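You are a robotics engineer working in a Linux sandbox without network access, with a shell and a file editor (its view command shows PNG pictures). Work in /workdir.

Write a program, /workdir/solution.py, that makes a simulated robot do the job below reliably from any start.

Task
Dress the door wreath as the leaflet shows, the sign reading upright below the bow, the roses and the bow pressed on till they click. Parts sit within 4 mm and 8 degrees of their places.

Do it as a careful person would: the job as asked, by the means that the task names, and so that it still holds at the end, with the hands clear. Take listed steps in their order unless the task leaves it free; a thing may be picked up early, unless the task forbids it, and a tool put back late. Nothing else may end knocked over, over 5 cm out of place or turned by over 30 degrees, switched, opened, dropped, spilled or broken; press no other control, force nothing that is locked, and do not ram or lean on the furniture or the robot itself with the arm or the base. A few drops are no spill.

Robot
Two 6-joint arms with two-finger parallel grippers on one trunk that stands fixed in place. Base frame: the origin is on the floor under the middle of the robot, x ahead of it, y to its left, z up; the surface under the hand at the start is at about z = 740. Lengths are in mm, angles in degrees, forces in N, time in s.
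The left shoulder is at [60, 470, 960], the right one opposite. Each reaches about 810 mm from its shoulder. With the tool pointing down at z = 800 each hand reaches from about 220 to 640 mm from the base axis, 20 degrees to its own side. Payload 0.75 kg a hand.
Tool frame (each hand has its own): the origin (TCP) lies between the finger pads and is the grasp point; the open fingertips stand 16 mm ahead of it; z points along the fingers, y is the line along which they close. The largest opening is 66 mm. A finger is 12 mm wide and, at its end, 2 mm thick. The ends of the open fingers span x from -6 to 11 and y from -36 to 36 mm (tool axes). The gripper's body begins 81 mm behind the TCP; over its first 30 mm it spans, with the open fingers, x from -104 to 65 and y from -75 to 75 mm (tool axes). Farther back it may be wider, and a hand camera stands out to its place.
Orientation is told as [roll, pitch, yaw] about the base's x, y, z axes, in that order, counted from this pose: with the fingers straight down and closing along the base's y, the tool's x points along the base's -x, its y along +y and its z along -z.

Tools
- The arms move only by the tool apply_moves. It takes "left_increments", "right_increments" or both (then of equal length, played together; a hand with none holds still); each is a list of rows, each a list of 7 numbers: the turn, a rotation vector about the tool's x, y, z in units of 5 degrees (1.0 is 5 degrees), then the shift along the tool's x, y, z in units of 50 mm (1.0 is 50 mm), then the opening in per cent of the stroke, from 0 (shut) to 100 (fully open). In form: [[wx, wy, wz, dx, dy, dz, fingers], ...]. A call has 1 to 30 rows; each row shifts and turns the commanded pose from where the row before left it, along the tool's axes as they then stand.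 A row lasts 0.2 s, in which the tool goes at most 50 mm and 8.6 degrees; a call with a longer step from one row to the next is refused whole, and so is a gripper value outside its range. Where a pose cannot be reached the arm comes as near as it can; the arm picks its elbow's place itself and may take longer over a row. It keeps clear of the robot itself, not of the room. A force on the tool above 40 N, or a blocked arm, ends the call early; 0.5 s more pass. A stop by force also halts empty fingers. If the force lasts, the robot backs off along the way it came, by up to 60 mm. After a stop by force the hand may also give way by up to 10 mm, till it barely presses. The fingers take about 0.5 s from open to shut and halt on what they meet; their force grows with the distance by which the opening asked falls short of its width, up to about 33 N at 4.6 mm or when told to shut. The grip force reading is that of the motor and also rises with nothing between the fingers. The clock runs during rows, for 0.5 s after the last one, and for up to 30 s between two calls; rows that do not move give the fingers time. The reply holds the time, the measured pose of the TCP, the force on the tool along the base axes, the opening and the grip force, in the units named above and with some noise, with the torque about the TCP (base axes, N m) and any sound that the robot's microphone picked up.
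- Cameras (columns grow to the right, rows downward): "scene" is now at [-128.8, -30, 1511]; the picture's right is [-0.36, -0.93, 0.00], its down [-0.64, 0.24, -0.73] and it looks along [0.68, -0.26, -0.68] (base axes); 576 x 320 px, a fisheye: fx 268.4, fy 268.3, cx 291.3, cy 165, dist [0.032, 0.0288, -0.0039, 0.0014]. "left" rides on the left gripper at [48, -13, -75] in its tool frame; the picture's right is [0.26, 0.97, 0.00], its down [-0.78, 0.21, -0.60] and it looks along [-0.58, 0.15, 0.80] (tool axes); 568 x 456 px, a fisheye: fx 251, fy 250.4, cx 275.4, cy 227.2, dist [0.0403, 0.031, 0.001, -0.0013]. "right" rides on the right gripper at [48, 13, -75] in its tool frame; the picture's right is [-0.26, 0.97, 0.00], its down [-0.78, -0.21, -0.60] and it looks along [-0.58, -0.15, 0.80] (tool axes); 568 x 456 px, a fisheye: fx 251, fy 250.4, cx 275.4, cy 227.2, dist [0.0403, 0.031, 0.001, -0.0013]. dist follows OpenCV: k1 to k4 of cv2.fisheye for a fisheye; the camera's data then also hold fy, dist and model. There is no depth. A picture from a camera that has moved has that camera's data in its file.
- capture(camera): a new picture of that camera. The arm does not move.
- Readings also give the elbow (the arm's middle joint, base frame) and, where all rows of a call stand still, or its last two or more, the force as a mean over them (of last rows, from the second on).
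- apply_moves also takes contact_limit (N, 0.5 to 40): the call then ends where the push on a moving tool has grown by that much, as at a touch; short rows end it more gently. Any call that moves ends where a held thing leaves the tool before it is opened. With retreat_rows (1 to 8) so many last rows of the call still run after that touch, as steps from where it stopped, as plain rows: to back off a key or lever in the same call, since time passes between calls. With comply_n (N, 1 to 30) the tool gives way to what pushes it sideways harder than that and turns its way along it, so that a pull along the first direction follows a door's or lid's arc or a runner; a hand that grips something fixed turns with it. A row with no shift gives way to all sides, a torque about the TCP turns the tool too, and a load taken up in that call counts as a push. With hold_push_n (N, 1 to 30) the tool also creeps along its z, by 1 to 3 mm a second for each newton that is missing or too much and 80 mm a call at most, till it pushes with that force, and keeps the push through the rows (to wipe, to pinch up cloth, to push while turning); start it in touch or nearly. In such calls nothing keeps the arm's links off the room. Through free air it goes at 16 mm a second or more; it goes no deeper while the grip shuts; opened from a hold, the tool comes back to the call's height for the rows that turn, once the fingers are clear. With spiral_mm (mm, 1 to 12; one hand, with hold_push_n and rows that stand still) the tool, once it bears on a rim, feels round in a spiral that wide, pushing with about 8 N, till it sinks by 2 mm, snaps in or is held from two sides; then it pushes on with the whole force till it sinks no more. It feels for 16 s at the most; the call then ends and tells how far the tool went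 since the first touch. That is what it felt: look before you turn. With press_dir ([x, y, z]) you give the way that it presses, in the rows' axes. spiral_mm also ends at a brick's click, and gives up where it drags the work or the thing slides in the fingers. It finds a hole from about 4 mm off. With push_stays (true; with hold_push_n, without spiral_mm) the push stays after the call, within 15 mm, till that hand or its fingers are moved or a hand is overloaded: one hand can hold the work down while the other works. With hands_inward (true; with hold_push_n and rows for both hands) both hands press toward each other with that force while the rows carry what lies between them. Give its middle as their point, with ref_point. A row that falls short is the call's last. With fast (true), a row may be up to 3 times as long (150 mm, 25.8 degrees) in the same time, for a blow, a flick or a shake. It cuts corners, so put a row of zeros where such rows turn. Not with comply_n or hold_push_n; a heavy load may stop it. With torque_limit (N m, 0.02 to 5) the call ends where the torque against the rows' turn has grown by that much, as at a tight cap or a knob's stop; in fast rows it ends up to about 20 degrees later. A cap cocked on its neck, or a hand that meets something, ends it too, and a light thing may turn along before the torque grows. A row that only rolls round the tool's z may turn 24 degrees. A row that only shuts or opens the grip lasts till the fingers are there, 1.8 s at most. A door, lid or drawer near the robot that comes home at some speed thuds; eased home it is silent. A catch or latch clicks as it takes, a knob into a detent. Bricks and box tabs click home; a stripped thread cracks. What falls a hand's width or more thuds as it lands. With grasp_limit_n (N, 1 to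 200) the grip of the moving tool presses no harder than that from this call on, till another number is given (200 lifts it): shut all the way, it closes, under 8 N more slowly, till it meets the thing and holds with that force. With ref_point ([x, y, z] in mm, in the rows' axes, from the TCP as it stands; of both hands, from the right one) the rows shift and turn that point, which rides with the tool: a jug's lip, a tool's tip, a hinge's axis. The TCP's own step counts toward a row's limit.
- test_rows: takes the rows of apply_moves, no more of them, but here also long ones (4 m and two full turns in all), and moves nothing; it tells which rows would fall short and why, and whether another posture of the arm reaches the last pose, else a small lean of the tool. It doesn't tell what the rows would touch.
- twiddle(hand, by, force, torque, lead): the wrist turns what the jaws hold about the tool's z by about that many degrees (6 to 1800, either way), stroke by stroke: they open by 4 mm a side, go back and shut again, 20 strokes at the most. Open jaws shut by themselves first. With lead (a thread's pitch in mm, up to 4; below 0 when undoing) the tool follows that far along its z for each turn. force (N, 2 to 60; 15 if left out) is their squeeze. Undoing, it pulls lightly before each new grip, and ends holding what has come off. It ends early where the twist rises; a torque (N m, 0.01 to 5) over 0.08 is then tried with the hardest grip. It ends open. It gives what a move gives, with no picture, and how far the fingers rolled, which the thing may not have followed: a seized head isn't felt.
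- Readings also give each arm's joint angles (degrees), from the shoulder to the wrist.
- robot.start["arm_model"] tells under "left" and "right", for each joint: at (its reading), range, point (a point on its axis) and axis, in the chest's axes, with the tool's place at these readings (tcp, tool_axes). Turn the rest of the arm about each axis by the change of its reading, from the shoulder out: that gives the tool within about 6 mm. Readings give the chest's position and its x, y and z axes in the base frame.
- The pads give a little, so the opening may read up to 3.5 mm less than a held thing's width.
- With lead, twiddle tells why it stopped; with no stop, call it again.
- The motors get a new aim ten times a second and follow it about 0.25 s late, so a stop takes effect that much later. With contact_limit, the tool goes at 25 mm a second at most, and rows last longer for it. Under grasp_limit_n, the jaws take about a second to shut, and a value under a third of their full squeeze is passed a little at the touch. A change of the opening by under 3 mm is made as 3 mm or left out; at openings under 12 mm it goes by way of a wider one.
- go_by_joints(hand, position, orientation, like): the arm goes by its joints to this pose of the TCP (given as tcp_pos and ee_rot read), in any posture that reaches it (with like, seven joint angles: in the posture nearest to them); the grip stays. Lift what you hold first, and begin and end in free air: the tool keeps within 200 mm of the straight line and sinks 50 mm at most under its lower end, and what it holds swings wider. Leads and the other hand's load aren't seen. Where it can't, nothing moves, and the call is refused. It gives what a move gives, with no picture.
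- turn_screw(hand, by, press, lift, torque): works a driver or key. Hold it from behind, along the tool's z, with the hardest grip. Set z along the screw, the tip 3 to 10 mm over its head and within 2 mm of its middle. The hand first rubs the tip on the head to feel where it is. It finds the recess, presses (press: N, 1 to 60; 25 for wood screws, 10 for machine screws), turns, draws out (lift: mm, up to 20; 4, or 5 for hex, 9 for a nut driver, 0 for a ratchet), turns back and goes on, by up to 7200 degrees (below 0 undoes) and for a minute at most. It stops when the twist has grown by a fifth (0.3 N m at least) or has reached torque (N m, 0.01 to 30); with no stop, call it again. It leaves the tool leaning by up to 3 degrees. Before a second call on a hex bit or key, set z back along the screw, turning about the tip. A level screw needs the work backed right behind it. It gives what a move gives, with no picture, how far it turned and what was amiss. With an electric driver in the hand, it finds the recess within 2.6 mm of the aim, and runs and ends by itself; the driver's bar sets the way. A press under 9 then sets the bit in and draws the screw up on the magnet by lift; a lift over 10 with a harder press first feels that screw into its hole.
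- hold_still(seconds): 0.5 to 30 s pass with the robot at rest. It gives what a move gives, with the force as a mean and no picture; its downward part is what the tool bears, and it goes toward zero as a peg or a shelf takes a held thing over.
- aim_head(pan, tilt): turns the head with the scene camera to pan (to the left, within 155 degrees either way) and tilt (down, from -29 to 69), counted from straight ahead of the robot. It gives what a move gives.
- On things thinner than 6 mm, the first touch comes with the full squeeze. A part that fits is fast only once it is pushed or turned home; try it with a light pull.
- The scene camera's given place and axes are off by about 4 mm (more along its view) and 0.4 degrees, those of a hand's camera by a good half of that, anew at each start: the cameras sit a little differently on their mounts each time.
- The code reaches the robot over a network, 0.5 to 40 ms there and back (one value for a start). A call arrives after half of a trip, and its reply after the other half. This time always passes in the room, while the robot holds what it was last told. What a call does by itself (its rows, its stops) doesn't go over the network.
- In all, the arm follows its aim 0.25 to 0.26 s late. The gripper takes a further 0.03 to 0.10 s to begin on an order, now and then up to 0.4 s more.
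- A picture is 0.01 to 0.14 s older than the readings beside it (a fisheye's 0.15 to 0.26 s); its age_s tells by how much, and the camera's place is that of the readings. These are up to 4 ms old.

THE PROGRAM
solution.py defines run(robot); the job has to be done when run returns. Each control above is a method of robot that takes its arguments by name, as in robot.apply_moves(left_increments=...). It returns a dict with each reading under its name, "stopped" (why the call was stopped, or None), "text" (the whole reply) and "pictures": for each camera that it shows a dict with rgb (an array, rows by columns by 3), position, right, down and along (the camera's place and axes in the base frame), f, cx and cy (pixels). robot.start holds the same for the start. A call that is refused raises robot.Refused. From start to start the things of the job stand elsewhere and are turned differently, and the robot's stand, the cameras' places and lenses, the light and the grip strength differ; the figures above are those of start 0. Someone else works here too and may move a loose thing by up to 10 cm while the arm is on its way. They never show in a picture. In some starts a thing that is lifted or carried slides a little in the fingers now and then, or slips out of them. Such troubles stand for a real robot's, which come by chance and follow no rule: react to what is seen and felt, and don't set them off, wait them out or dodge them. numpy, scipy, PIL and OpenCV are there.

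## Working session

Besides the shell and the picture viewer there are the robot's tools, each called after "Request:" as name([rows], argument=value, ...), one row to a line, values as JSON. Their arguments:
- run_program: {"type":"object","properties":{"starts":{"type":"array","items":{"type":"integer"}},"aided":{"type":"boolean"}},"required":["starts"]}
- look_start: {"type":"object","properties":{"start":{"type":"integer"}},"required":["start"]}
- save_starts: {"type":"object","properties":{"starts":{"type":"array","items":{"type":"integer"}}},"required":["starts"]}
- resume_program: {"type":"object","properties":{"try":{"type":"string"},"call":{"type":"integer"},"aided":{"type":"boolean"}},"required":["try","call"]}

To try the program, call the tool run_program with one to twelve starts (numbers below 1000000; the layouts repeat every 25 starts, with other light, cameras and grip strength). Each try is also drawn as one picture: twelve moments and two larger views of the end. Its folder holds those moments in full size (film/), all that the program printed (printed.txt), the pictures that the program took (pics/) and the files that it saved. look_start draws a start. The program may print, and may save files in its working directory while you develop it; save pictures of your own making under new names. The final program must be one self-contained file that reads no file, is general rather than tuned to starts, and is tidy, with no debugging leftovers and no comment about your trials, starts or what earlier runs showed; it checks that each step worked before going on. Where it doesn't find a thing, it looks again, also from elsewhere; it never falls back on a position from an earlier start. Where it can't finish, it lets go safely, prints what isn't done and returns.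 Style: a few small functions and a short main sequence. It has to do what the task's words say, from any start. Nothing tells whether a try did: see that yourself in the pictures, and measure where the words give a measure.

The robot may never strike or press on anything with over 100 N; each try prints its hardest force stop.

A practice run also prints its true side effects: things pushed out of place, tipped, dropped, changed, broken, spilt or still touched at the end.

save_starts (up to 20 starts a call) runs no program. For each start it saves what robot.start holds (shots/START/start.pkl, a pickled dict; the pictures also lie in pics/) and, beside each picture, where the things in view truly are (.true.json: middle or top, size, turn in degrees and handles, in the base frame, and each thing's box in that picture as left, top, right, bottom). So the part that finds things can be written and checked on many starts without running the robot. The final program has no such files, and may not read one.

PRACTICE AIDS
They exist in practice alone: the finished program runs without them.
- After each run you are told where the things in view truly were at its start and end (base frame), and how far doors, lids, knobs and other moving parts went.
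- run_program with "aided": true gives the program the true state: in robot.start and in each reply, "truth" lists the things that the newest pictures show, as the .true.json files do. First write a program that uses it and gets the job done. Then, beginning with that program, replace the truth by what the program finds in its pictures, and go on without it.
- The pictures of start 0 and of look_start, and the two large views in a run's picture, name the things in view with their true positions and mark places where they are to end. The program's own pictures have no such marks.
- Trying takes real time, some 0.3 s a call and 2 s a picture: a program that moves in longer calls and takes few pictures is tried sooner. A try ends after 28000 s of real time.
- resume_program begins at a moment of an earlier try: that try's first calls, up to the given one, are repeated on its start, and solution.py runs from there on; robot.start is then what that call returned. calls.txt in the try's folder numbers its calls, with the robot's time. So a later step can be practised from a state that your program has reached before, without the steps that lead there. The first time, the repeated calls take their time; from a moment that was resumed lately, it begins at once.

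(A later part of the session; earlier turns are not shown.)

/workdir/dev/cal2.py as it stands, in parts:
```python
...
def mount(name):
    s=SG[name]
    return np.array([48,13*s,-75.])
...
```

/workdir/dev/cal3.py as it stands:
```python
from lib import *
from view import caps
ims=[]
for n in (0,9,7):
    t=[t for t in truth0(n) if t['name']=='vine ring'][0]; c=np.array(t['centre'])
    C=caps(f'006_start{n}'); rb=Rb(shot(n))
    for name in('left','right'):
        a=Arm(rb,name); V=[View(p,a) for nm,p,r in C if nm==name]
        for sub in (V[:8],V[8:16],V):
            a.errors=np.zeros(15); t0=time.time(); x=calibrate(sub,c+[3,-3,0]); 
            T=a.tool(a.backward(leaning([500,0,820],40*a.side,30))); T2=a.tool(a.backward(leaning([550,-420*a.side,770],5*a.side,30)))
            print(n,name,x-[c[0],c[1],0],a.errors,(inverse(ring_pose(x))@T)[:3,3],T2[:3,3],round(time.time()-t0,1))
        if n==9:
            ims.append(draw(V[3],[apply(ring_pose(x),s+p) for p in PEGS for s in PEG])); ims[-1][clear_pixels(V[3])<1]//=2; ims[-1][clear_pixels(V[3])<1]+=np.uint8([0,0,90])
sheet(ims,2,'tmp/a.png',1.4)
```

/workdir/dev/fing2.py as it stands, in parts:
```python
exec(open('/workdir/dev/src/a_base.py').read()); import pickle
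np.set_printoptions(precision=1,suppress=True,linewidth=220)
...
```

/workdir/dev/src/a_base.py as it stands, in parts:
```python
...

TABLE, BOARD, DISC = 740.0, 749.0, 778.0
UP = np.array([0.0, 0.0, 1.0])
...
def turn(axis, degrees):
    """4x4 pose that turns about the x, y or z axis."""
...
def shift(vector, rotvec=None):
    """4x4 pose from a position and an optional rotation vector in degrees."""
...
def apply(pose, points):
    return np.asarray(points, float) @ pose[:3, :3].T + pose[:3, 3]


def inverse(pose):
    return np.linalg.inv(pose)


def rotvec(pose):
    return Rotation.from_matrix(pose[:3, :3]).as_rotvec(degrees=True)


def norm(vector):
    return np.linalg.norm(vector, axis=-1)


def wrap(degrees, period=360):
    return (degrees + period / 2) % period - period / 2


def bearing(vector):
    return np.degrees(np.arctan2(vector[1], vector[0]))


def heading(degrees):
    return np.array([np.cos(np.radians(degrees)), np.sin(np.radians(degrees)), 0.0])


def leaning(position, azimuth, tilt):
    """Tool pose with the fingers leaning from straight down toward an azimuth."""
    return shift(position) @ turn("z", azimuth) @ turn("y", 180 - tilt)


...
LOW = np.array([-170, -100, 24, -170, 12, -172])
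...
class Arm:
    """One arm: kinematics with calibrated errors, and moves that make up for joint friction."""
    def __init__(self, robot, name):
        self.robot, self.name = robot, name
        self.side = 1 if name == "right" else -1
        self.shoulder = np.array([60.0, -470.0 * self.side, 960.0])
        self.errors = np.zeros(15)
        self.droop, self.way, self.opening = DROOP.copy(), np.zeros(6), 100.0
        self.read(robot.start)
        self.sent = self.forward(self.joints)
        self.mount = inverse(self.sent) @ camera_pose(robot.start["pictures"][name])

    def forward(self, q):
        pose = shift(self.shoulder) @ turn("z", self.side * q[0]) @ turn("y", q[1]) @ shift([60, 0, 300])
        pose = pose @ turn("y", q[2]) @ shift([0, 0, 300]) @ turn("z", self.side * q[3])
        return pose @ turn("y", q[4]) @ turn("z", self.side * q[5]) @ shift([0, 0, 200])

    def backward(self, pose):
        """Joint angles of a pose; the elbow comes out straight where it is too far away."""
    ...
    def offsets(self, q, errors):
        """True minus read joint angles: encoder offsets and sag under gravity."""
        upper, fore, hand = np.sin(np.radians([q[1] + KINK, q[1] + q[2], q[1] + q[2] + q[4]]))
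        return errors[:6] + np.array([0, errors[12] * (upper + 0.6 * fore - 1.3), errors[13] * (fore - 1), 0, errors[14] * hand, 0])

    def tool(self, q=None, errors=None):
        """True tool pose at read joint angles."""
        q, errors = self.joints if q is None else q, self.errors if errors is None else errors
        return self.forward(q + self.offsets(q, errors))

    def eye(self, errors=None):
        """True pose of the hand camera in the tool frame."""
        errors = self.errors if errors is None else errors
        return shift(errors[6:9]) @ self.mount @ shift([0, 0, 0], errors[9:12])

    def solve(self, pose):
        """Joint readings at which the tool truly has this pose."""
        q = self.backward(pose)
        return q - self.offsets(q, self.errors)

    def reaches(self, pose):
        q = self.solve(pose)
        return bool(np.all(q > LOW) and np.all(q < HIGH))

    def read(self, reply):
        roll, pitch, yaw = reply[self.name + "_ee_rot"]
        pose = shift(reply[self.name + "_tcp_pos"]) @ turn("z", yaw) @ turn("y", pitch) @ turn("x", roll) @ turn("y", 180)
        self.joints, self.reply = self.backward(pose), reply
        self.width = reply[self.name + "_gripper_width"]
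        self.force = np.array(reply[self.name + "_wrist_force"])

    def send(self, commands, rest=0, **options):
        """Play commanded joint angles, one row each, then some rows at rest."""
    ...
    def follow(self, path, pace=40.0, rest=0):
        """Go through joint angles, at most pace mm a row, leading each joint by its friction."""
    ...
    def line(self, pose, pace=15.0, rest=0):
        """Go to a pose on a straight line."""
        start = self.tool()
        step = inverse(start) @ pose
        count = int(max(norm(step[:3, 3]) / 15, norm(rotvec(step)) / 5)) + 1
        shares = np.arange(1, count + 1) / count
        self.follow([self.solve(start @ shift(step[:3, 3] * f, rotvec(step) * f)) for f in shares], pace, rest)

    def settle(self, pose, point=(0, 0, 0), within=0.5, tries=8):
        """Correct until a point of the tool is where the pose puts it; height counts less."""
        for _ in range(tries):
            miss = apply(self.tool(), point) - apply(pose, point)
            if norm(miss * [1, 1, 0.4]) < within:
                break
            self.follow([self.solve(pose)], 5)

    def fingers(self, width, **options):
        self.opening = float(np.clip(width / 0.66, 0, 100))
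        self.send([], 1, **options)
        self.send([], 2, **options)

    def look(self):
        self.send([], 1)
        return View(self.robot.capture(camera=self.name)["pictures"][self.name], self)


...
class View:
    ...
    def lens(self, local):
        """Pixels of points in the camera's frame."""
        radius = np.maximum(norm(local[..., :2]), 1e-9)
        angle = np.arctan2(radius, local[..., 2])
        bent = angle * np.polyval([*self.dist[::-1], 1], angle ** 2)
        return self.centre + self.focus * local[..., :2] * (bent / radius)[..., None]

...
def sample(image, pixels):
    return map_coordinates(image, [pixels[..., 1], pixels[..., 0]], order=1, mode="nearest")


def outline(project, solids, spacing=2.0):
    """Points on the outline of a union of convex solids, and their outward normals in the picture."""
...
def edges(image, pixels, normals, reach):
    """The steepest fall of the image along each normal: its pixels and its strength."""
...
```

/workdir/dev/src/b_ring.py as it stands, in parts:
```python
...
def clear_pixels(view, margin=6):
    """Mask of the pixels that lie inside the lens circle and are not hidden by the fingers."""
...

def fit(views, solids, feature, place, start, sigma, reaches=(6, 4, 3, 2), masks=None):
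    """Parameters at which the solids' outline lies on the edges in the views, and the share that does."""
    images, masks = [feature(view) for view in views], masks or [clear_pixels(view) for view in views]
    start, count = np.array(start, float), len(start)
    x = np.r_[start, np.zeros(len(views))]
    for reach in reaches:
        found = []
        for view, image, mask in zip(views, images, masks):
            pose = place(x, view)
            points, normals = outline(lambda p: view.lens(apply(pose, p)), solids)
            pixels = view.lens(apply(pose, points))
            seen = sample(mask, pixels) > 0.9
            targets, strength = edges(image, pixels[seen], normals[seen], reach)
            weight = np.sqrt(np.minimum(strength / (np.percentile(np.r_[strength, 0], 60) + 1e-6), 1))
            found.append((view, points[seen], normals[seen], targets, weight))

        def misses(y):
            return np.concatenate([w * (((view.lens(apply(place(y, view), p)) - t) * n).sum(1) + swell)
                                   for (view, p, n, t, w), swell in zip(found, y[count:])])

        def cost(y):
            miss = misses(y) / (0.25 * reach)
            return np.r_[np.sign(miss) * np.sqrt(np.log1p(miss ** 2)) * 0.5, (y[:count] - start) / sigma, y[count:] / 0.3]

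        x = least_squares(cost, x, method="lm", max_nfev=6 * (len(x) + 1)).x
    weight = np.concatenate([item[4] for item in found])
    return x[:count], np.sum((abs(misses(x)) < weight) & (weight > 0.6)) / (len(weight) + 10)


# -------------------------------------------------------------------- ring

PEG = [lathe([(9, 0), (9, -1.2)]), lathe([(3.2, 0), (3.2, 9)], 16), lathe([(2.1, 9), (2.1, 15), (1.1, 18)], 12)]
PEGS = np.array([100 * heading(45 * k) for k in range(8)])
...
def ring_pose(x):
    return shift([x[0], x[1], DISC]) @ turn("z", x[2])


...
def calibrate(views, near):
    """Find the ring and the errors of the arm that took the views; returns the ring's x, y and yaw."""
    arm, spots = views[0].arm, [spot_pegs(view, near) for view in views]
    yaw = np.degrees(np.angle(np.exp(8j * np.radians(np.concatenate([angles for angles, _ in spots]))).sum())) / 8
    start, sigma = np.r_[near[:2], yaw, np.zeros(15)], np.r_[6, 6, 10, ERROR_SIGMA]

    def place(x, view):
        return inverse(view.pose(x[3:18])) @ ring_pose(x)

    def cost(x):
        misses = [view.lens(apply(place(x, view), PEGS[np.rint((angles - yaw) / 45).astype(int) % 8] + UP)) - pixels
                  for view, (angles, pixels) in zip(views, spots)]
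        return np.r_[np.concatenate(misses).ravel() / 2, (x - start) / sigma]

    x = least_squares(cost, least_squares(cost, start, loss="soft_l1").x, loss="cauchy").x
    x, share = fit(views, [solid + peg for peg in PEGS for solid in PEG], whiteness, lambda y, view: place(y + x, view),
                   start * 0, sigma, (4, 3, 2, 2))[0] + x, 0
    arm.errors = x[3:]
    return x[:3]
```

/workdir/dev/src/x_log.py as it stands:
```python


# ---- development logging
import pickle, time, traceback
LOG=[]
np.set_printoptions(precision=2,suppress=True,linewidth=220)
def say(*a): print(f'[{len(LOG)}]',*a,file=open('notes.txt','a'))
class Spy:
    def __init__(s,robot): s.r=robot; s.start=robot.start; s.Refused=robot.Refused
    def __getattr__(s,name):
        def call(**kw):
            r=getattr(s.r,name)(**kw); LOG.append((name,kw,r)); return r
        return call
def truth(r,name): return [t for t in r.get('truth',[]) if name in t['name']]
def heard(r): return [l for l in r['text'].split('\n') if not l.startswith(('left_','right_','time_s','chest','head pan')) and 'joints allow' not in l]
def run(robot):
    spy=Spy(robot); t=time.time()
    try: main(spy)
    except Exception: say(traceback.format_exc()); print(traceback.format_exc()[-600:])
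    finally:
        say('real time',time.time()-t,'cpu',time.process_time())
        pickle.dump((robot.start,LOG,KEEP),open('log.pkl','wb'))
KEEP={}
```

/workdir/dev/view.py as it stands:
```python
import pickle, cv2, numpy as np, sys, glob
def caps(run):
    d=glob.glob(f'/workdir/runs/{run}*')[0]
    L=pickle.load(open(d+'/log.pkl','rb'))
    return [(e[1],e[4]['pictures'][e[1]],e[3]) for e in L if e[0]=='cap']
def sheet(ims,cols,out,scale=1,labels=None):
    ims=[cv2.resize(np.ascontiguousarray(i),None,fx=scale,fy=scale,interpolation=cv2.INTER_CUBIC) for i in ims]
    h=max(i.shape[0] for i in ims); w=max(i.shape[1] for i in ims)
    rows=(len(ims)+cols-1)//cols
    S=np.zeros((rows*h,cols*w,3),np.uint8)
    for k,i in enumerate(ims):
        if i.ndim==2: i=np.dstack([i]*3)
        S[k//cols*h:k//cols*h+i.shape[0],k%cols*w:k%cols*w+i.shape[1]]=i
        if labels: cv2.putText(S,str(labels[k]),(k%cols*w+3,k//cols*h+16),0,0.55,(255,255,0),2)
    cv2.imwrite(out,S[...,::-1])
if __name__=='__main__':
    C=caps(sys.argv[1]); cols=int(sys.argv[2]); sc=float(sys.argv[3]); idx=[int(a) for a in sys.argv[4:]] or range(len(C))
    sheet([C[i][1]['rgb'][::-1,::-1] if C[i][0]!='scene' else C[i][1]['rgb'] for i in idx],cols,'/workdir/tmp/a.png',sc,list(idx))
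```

View /workdir/tmp/a.png

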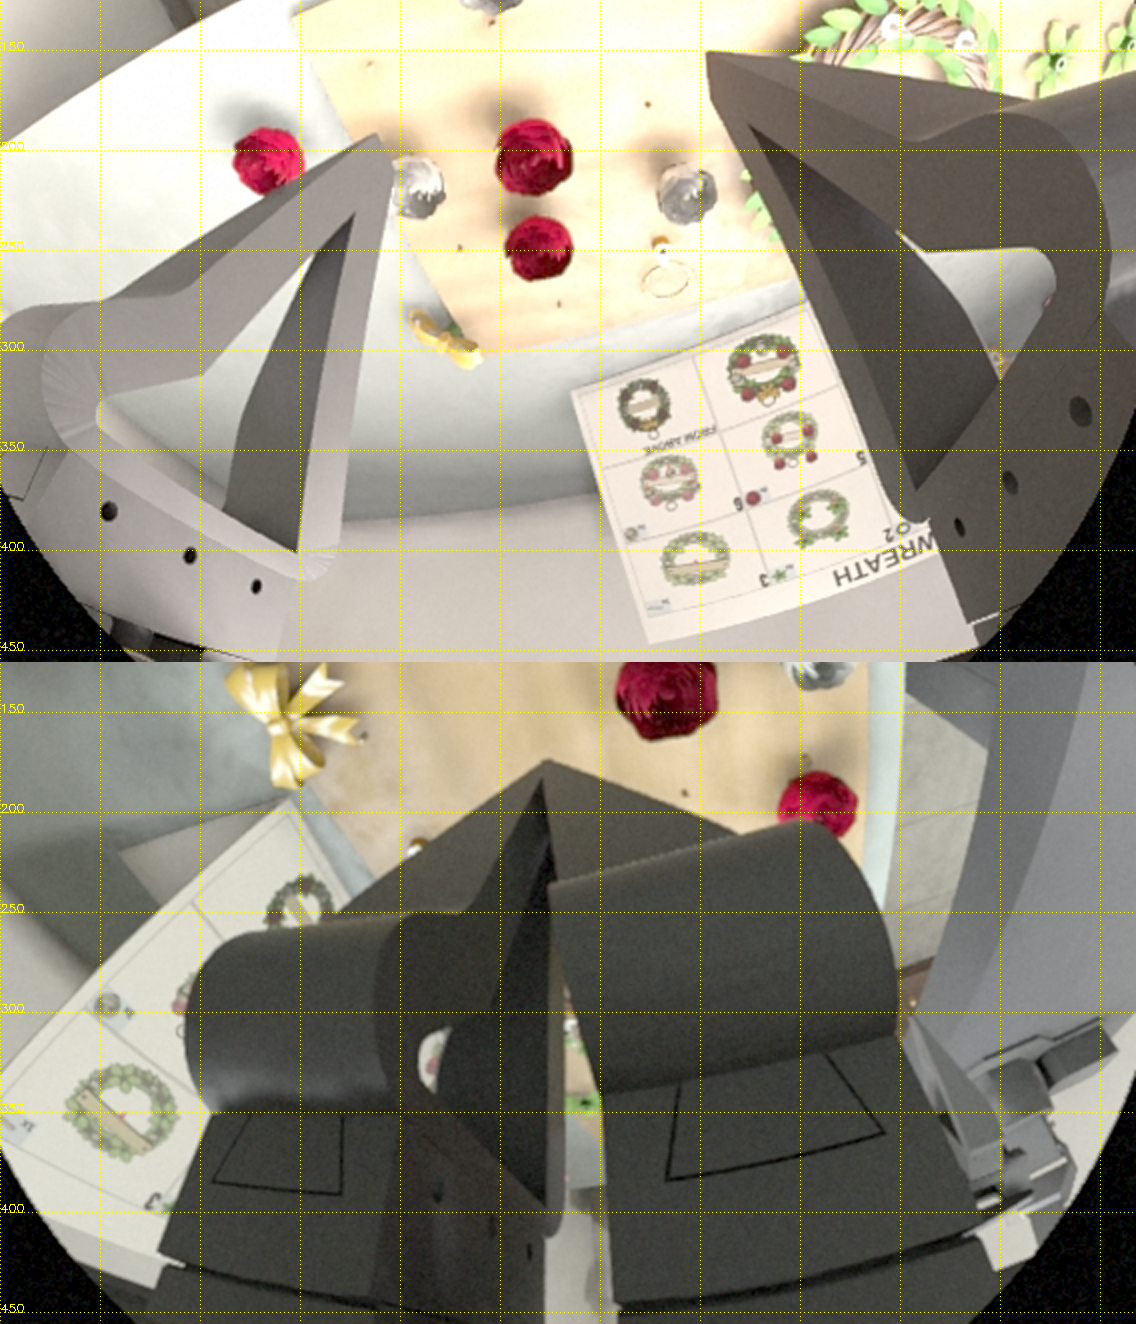

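```bash
cd /workdir && python3 - <<'EOF'
s=open('dev/src/b_ring.py').read()
a=s.index('def fit('); b=s.index('# -------------------------------------------------------------------- ring')
s=s[:a]+'''def fit(views, solids, feature, place, prior, sigma, reaches=(6, 4, 3, 2), start=None, masks=None):
    """Parameters that lay the solids' outline on the edges in the views, and the share of it that fits.

    place(parameters, view) is the pose of the solids in the camera's frame."""
    images, masks = [feature(view) for view in views], masks or [clear_pixels(view) for view in views]
    x, sigma = np.array(prior if start is None else start, float), np.array(sigma, float)
    for reach in reaches:
        misses, slopes, weights = [], [], []
        for k, (view, image, mask) in enumerate(zip(views, images, masks)):
            pose = place(x, view)
            points, normals = outline(lambda p: view.lens(apply(pose, p)), solids)
            seen = sample(mask, view.lens(apply(pose, points))) > 0.9
            points, normals = points[seen], normals[seen]
            pixels = view.lens(apply(pose, points))
            targets, strength = edges(image, pixels, normals, reach)
            moves = [((view.lens(apply(place(x + step, view), points)) - pixels) * normals).sum(1) * 100
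                     for step in np.diag(sigma) / 100]
            slopes.append(np.c_[np.transpose(moves), 0.3 * np.eye(len(views))[[k] * len(points)]])
            misses.append(((targets - pixels) * normals).sum(1))
            weights.append(np.minimum(strength / (np.percentile(np.r_[strength, 0], 60) + 1e-6), 1))
        miss, slope, weight = np.concatenate(misses), np.concatenate(slopes), np.concatenate(weights)
        pull, left = np.r_[(prior - x) / sigma, np.zeros(len(views))], miss
        for scale in (1, 0.5, 0.25, 0.25):
            trust = 2 * weight / (1 + (left / (scale * reach)) ** 2)
            step = np.linalg.solve(slope.T @ (slope * trust[:, None]) + np.eye(len(pull)), slope.T @ (trust * miss) + pull)
            left = miss - slope @ step
        x = x + step[:len(x)] * sigma
    return x, np.sum((abs(left) < 1) & (weight > 0.3)) / (len(left) + 10)


'''+s[b:]
a=s.index('    x, share = fit(views'); b=s.index('    arm.errors = x[3:]')
s=s[:a]+'''    x, share = fit(views, [solid + peg for peg in PEGS for solid in PEG], whiteness, place, start, sigma, (4, 3, 2, 2), x)
'''+s[b:]
s=s.replace("    return x[:3]\n","    return x[:3], share\n")
open('dev/src/b_ring.py','w').write(s)
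EOF
sed -i 's/x=calibrate(/x,sh=calibrate(/; s/round(time.time()-t0,1))/round(sh,2),round(time.time()-t0,1))/' dev/cal3.py; python3 dev/cal3.py
```

```text
0 left [ 0.92 -0.49  0.01] [ 0.05 -0.05 -0.1  -0.17  0.1   1.46 -1.13  0.2   0.2   0.19  0.08  0.04 -0.06 -0.03 -0.04] [ 9.25 70.07 43.21] [550.49 419.62 770.63] 0.84 1.7
0 left [0.05 0.38 0.09] [-0.02  0.03 -0.03 -0.05  0.17  1.4  -0.6  -0.4  -1.12  0.01  0.04  0.02  0.23  0.14 -0.18] [10.26 70.02 41.51] [550.5  420.21 770.55] 0.8 1.6
0 left [ 0.24 -0.09  0.02] [ 0.03 -0.09  0.05 -0.12  0.09  1.42 -0.88 -0.15 -0.27  0.09  0.08  0.05  0.09 -0.1  -0.18] [ 9.63 70.05 42.51] [549.7  419.78 770.51] 0.82 4.4
0 right [ 0.21 -2.28 -0.52] [-1.27 -0.3   0.23  2.65  0.75  4.57 -0.88 -1.14 -0.5   0.28  0.16  0.2  -0.   -0.16 -0.1 ] [13.58 64.23 42.06] [ 547.62 -430.05  769.86] 0.84 1.8
0 right [ 0.43 -1.85 -0.6 ] [-1.36 -0.15  0.06  2.77  0.84  4.54 -0.53 -0.34 -0.63  0.15  0.15  0.17  0.12 -0.14  0.  ] [13.85 63.3  41.09] [ 548.13 -430.74  769.47] 0.8 1.9
0 right [ 0.08 -1.77 -0.4 ] [-1.24 -0.24  0.24  2.65  0.72  4.49 -0.81 -1.12 -0.89  0.21  0.21  0.24 -0.04  0.03 -0.14] [13.6  63.94 41.53] [ 547.95 -429.76  769.65] 0.79 5.0
9 left [-0.49 -1.83 -0.17] [-1.14 -0.67  0.61  3.98 -0.48  0.71  1.53 -1.02 -1.98  0.16 -0.13 -0.09  0.35 -0.09 -0.04] [13.19 25.14 45.22] [550.06 428.06 774.18] 0.83 2.1
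9 left [ 0.5  -2.7  -0.18] [-1.12 -0.48  0.35  3.88 -0.49  0.8   1.24 -0.62 -2.11  0.17 -0.21 -0.16 -0.01  0.33  0.29] [12.64 25.47 45.31] [551.75 427.75 773.65] 0.81 1.8
9 left [ 0.35 -2.92 -0.18] [-1.14 -0.37  0.21  3.97 -0.36  0.72  1.31 -1.09 -2.47  0.12 -0.15 -0.1   0.01  0.12  0.01] [13.1  25.48 44.87] [551.86 427.91 773.03] 0.81 4.0
9 right [7.08 0.75 0.27] [ 0.11  0.11 -0.03 -0.27 -2.06 -2.97  0.02  1.43 -0.58 -0.24  0.01 -0.06  0.01  0.03 -0.22] [ 6.31 24.93 44.79] [ 556.24 -417.94  773.15] 0.78 1.5
9 right [6.88 0.37 0.34] [ 0.15  0.06  0.14 -0.33 -2.08 -2.98 -0.06  0.75 -0.98 -0.23  0.09  0.01 -0.2   0.34 -0.47] [ 6.18 25.5  44.97] [ 556.27 -417.56  773.16] 0.79 1.5
9 right [6.52 0.27 0.21] [ 0.13 -0.03  0.18 -0.31 -2.08 -2.87  0.16  1.3  -0.35 -0.24  0.05 -0.03  0.03  0.16 -0.33] [ 6.39 25.23 45.21] [ 555.79 -417.79  773.78] 0.79 5.0
7 left [ 0.4  -1.01 -0.17] [-0.34 -0.56  0.23  1.59 -0.45 -2.51 -0.21  1.27  2.16 -0.08 -0.06 -0.04  0.12 -0.08  0.08] [ 10.68 -29.62  46.92] [551.47 421.98 774.46] 0.82 2.0
7 left [-0.09 -0.77  0.01] [-0.46 -0.52  0.35  1.7  -0.49 -2.47 -0.11 -0.12  1.31 -0.21 -0.05 -0.    0.18 -0.04  0.01] [ 11.62 -28.79  45.85] [551.02 423.05 773.94] 0.8 2.0
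7 left [ 0.65 -1.35 -0.07] [-0.4  -0.42  0.18  1.62 -0.49 -2.48 -0.44  0.37  1.28 -0.16 -0.03  0.01  0.07 -0.01  0.03] [ 10.91 -29.01  45.88] [551.76 422.45 773.63] 0.79 3.9
7 right [ 2.94 -1.91 -0.48] [-0.42  0.03 -0.59  0.06  1.25 -1.03 -1.97 -0.9  -2.02 -0.09  0.1   0.07 -0.04 -0.51 -0.35] [ 10.55 -31.8   43.51] [ 549.81 -423.89  769.75] 0.81 1.3
7 right [ 1.76 -3.42 -0.5 ] [-0.42 -0.05 -0.41  0.1   1.2  -1.08 -0.72 -1.31 -2.64 -0.18  0.17  0.14  0.15  0.23  0.  ] [ 11.06 -30.92  43.03] [ 550.58 -423.81  771.09] 0.79 1.4
7 right [ 2.2  -2.42 -0.34] [-0.38 -0.   -0.46  0.07  1.14 -1.15 -1.47 -1.23 -2.49 -0.13  0.1   0.08  0.05  0.14  0.01] [ 10.44 -31.39  43.07] [ 550.61 -423.43  770.67] 0.81 4.8
```

```bash
cd /workdir && python3 - <<'EOF'
s=open('dev/src/a_base.py').read()
s=s.replace('''    def fingers(self''','''    def raised(self, pose, height=SAFE):
        """The pose at a height that clears the table, drawn in where the arm is too short for it."""
        pose = shift(UP * max(0, height - pose[2, 3])) @ pose
        inward = heading(bearing(self.shoulder - pose[:3, 3]))
        while self.solve(pose)[2] < LOW[2] + 1:
            pose = shift(inward * 3) @ pose
        return pose

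    def travel(self, pose):
        """Go to a pose by way of the free air above the table."""
        if self.tool()[2, 3] < SAFE - 10:
            self.line(self.raised(self.tool()), 25)
        above = self.raised(pose)
        path = [self.raised(self.tool(q), SAFE - 10) for q in np.linspace(self.joints, self.solve(above), 9)[1:]]
        self.follow([self.solve(p) for p in path])
        if pose[2, 3] < SAFE:
            self.line(pose, 25)

    def home(self):
        azimuth = -12 * self.side
        self.travel(leaning(self.shoulder + 380 * heading(azimuth) + 20 * UP, azimuth, 0))

    def fingers(self''')
s=s.replace("TABLE, BOARD, DISC = 740.0, 749.0, 778.0","TABLE, BOARD, DISC, SAFE = 740.0, 749.0, 778.0, 895.0")
s=s.replace("self.errors = np.zeros(15)","self.errors, self.base = np.zeros(15), np.eye(4)")
s=s.replace("return self.forward(q + self.offsets(q, errors))","return self.base @ self.forward(q + self.offsets(q, errors))")
s=s.replace("        q = self.backward(pose)\n        return q - self.offsets","        q = self.backward(inverse(self.base) @ pose)\n        return q - self.offsets")
open('dev/src/a_base.py','w').write(s)
open('dev/src/b_ring.py','a').write('''

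def viewpoint(arm, target, azimuth, tilt, distance, lowest=850, sight=(-0.33, 0.1, 0.94)):
    """A reachable tool pose from which the hand camera sees a target ahead of the fingers."""
    pose = leaning([0, 0, 0], azimuth, tilt)
    ray = pose[:3, :3] @ (np.array(sight) * [1, -arm.side, 1])
    for far in np.arange(distance, distance + 250, 10):
        pose[:3, 3] = target - ray * far - pose[:3, :3] @ arm.mount[:3, 3]
        if pose[2, 3] >= lowest and arm.reaches(pose):
            return pose
    return None


def ring_views(arm, centre):
    """Pictures of the ring from postures that differ enough to tell the joints' errors apart."""
    views, toward = [], bearing(centre - arm.shoulder)
    for swing, tilt, spin, aside, distance in [(0, 10, 0, 0, 300), (-45, 20, -10, -40, 220), (-35, 35, 25, 30, 180),
                                               (0, 35, -30, 0, 170), (35, 35, -20, -30, 180), (45, 20, 10, 40, 220),
                                               (25, 5, 20, 0, 200), (-25, 5, -20, 0, 200), (0, 25, 0, 0, 150)]:
        pose = viewpoint(arm, centre + aside * heading(toward + 90), toward + swing, tilt, distance)
        if pose is not None and arm.reaches(pose @ turn("z", spin)):
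            arm.travel(pose @ turn("z", spin))
            views.append(arm.look())
    return views
''')
EOF
cat > dev/mk.sh <<'EOF'
#!/bin/bash
cd /workdir; cat dev/src/[a-w]_*.py dev/src/x_log.py "$@" > solution.py; python3 -m py_compile solution.py
EOF
chmod +x dev/mk.sh; cat > dev/aid.py <<'EOF'

def setup(robot,names=('left','right')):
    A={n:Arm(robot,n) for n in('left','right')}
    t=truth(robot.start,'vine ring')[0]; c=np.array([*t['centre'][:2],DISC]); ring=ring_pose([c[0],c[1],wrap(t['yaw'],45)])
    for a in A.values(): a.home()
    robot.aim_head(pan=0,tilt=48)
    for n in names:
        a=A[n]; x,sh=calibrate(ring_views(a,c),c); a.base=ring@inverse(ring_pose(x)); say(n,x,a.errors,sh); a.home()
        KEEP[n]=(a.errors,a.base)
    return A,ring
def now(robot,name,near,cam='scene'):
    r=robot.capture(camera=cam); T=truth(r,name) or truth(robot.hold_still(seconds=0.5),name)
    return min(T,key=lambda t:norm(np.array(t['centre'])-near)) if T else None
def show(t): return None if t is None else (t['centre'],t['yaw'],t['tilt'],t['foot_top_z'])
def holding(point,where,az,tilt):
    return leaning(where,az,tilt)@shift(-np.array(point,float))
def state(a,point=(0,0,0)): return apply(a.tool(),point),'F',a.force,'w',a.width,a.reply[a.name+'_grip_force'],heard(a.reply)
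def down(a,pose,point=(0,0,0),above=12):
    a.travel(shift(UP*(above+10))@pose); a.line(shift(UP*above)@pose,8); a.settle(shift(UP*above)@pose,point); a.line(pose,6); a.settle(pose,point)
EOF
cat > dev/e1.py <<'EOF'
def jac(a,q):
    T=a.forward(q); J=np.zeros((6,6))
    for i in range(6):
        T2=a.forward(q+np.eye(6)[i]*1e-3); J[:3,i]=(T2[:3,3]-T[:3,3])/np.radians(1e-3)/1000; J[3:,i]=rotvec(T2@inverse(T))/1e-3
    return J
def main(robot):
    A,ring=setup(robot); a=A['left']; C=np.array([10.5,0,16])
    c=ring[:3,3]*[1,1,0]+UP*BOARD
    a.fingers(0)
    spot=np.array([570,ring[1,3]+160,BOARD])
    for tilt,pt in((0,[5,0,16]),(30,C)):
        az=bearing(spot-a.shoulder); P=holding(pt,spot,az,tilt)
        down(a,shift(UP*5)@P,pt); say('hover',*state(a,pt))
        u=a.backward(a.sent); q5=a.solve(shift(UP*5)@P)
        for d in (3,1,-1,-3,-6,-10,-20,-30,-45):
            a.send([u+a.solve(shift(UP*d)@P)-q5],1); tau=jac(a,a.joints).T@np.r_[a.force,a.reply['left_wrist_torque']]
            say(tilt,d,*state(a,pt),'du',a.backward(a.sent)-a.joints,'tau',tau)
        for lat in([8,0,0],[-8,0,0],[0,8,0],[0,-8,0]):
            a.send([u+a.solve(shift(UP*-45+lat)@P)-q5],1); tau=jac(a,a.joints).T@np.r_[a.force,a.reply['left_wrist_torque']]
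            say(tilt,lat,*state(a,pt),'du',a.backward(a.sent)-a.joints,'tau',tau)
        a.send([u+a.solve(shift(UP*d)@P)-q5 for d in(-30,-15,0,15,30)])
    t=now(robot,'rosette',[504,244,754]); p=np.array([*t['centre'][:2],BOARD]); say(show(t))
    a.fingers(30); P=holding(C,p+UP*4,bearing(p-a.shoulder),30); down(a,P,C); say(*state(a,C)); a.look()
    a.fingers(0,grasp_limit_n=15); say(*state(a,C)); a.look(); say(show(now(robot,'rosette',p)))
    a.line(shift(UP*40)@P); say(*state(a,C)); a.look(); say(show(now(robot,'rosette',p)))
    peg=apply(ring,PEGS[3]); Q=holding(C,peg+UP*4,bearing(peg-a.shoulder),30)
    down(a,shift(UP*22)@Q,C); say('over',peg,*state(a,C)); a.look(); say(show(now(robot,'rosette',peg)))
    for d in(17,12,7,2,-2):
        a.line(shift(UP*d)@Q,4); say(d,*state(a,C),show(now(robot,'rosette',peg)))
    a.look(); a.fingers(28); say(*state(a,C),show(now(robot,'rosette',peg))); a.line(shift(UP*40)@Q); a.look(); say(show(now(robot,'rosette',peg)))
    a.fingers(66); a.home()
EOF
dev/mk.sh dev/aid.py dev/e1.py
```

```text
(no output)
```

Request:
run_program(starts=[7], aided=true)

```text
start 7: the program ran to its end; ended at 133 s after 98 calls; force stops 1, the hardest at 40 N; side effects: wreath board is still touched; picture: runs/009_start7/film.png
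truly, at the start (base frame, mm): vine ring middle [490.0, 30.0, 772.0], turned -90.0 degrees; leaf rosette middle [640.0, 388.0, 754.0], turned 120.0 degrees; leaf rosette middle [638.0, 245.0, 754.0], turned 99.0 degrees; leaf rosette middle [503.0, 362.0, 754.0], turned -40.0 degrees; leaf rosette middle [504.0, 244.0, 754.0], turned -15.0 degrees; welcome sign middle [380.0, 295.0, 761.0], turned -90.0 degrees; hanging loop middle [612.0, -170.0, 754.0], turned -90.0 degrees; red rose head middle [343.0, -170.0, 771.0], turned 90.0 degrees; red rose head middle [402.0, -406.0, 762.0], turned 89.0 degrees; red rose head middle [331.0, -318.0, 771.0], turned 75.0 degrees; red rose head middle [455.0, -228.0, 771.0], turned -13.0 degrees; white rose head middle [548.0, -330.0, 769.0], turned -108.0 degrees; white rose head middle [503.0, -138.0, 769.0], turned 54.0 degrees; white rose head middle [447.0, -330.0, 769.0], turned -90.0 degrees; gold bow middle [654.0, -273.0, 763.0], turned -58.0 degrees; wreath board middle [495.0, 30.0, 749.0], turned -90.0 degrees
truly, at the end (base frame, mm): vine ring middle [429.0, 11.0, 772.0], turned -90.0 degrees; leaf rosette middle [640.0, 387.0, 754.0], turned 120.0 degrees; leaf rosette middle [639.0, 245.0, 754.0], turned 99.0 degrees; leaf rosette middle [504.0, 362.0, 754.0], turned -40.0 degrees; leaf rosette middle [504.0, 244.0, 754.0], turned -15.0 degrees; welcome sign middle [380.0, 295.0, 761.0], turned -90.0 degrees; hanging loop middle [612.0, -170.0, 754.0], turned -90.0 degrees; red rose head middle [343.0, -170.0, 771.0], turned 90.0 degrees; red rose head middle [402.0, -406.0, 762.0], turned 89.0 degrees; red rose head middle [331.0, -318.0, 771.0], turned 75.0 degrees; red rose head middle [455.0, -228.0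, 771.0], turned -13.0 degrees; white rose head middle [548.0, -330.0, 769.0], turned -109.0 degrees; white rose head middle [503.0, -138.0, 769.0], turned 53.0 degrees; white rose head middle [447.0, -330.0, 769.0], turned -90.0 degrees; gold bow middle [655.0, -273.0, 763.0], turned -59.0 degrees; wreath board middle [495.0, 30.0, 749.0], turned -90.0 degrees
):
  File "solution.py", line 479, in run
    try: main(spy)
         ~~~~^^^^^
  File "solution.py", line 519, in main
    a.send([u+a.solve(shift(UP*d)@P)-q5],1); tau=jac(a,a.joints).T@np.r_[a.force,a.reply['left_wrist_torque']]
    ~~~~~~^^^^^^^^^^^^^^^^^^^^^^^^^^^^^^^^^
  File "solution.py", line 155, in send
    raise Trouble(f"the {self.name} arm was stopped: {self.reply['stopped']}")
<run_path>.Trouble: the left arm was stopped: stopped in row 2 (left hand): the force on the tool passed its limit at 40 N (the readings are from after the stop); the commanded pose is now the measured one
```

```bash
cd /workdir && cat $(ls -d runs/* | tail -1)/notes.txt | cut -c1-260
```

```text
[42] left [466.71  42.52   5.15] [-5.26 -0.71  0.54  1.66 -0.67 -2.22 -0.49  0.07  2.13  0.01  0.02  0.05 -0.15  0.37  0.06] 0.6639717028802425
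[74] right [452.52  -6.82  -2.99] [-2.92  0.12 -0.71  0.08  1.1  -1.03 -2.09 -1.16 -2.53  0.01  0.04  0.03  0.06  0.11  0.2 ] 0.7389635316698656
[90] hover [569.84 190.12 754.52] F [-1.3  0.2  1.6] w 0.0 23.3 []
[91] 0 3 [569.86 190.02 752.23] F [-6.3  4.8  4.4] w 0.0 23.5 [] du [-0.22  0.19  0.19 -0.4  -0.26 -0.22] tau [-0.25 -0.82  1.44 -0.11  1.61 -0.03]
[92] 0 1 [569.87 190.02 752.13] F [-2.4  2.8  6. ] w 0.0 23.3 [] du [-0.22  0.39  0.2  -0.4  -0.47 -0.22] tau [-0.54 -2.42 -0.29 -0.22  0.87 -0.  ]
[93] 0 -1 [570.07 190.01 752.13] F [-3.9  2.9  8. ] w 0.0 22.8 [] du [-0.21  0.56  0.28 -0.4  -0.72 -0.2 ] tau [-0.16 -3.2  -0.35 -0.1   1.19  0.02]
[94] 0 -3 [570.19 189.71 751.83] F [-6.2  4.4 11. ] w 0.0 23.7 [] du [-0.23  0.76  0.24 -0.39 -0.78 -0.24] tau [-0.12 -4.24 -0.2  -0.12  1.79 -0.02]
[95] 0 -6 [570.52 189.5  751.83] F [-7.5  4.4 14.9] w 0.0 22.8 [] du [-0.24  1.07  0.25 -0.37 -1.   -0.25] tau [ 0.27 -6.19 -0.93  0.05  1.97 -0.02]
[96] 0 -10 [570.62 189.5  751.73] F [-11.6   7.7  20. ] w 0.0 23.6 [] du [-0.23  1.47  0.28 -0.37 -1.42 -0.25] tau [ 0.03 -7.87 -0.51 -0.07  3.09 -0.04]
[97] 0 -20 [571.05 189.49 751.82] F [-20.1  13.1  31. ] w 0.0 23.5 [] du [-0.21  2.57  0.2  -0.36 -2.34 -0.23] tau [  0.11 -11.68   0.06   0.04   5.33  -0.01]
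[98] Traceback (most recent call last):
  File "solution.py", line 479, in run
    try: main(spy)
         ~~~~^^^^^
  File "solution.py", line 519, in main
    a.send([u+a.solve(shift(UP*d)@P)-q5],1); tau=jac(a,a.joints).T@np.r_[a.force,a.reply['left_wrist_torque']]
    ~~~~~~^^^^^^^^^^^^^^^^^^^^^^^^^^^^^^^^^
  File "solution.py", line 155, in send
    raise Trouble(f"the {self.name} arm was stopped: {self.reply['stopped']}")
<run_path>.Trouble: the left arm was stopped: stopped in row 2 (left hand): the force on the tool passed its limit at 40 N (the readings are from after the stop); the commanded pose is now the measured one

[98] real time 53.11751747131348 cpu 7.016827157
```

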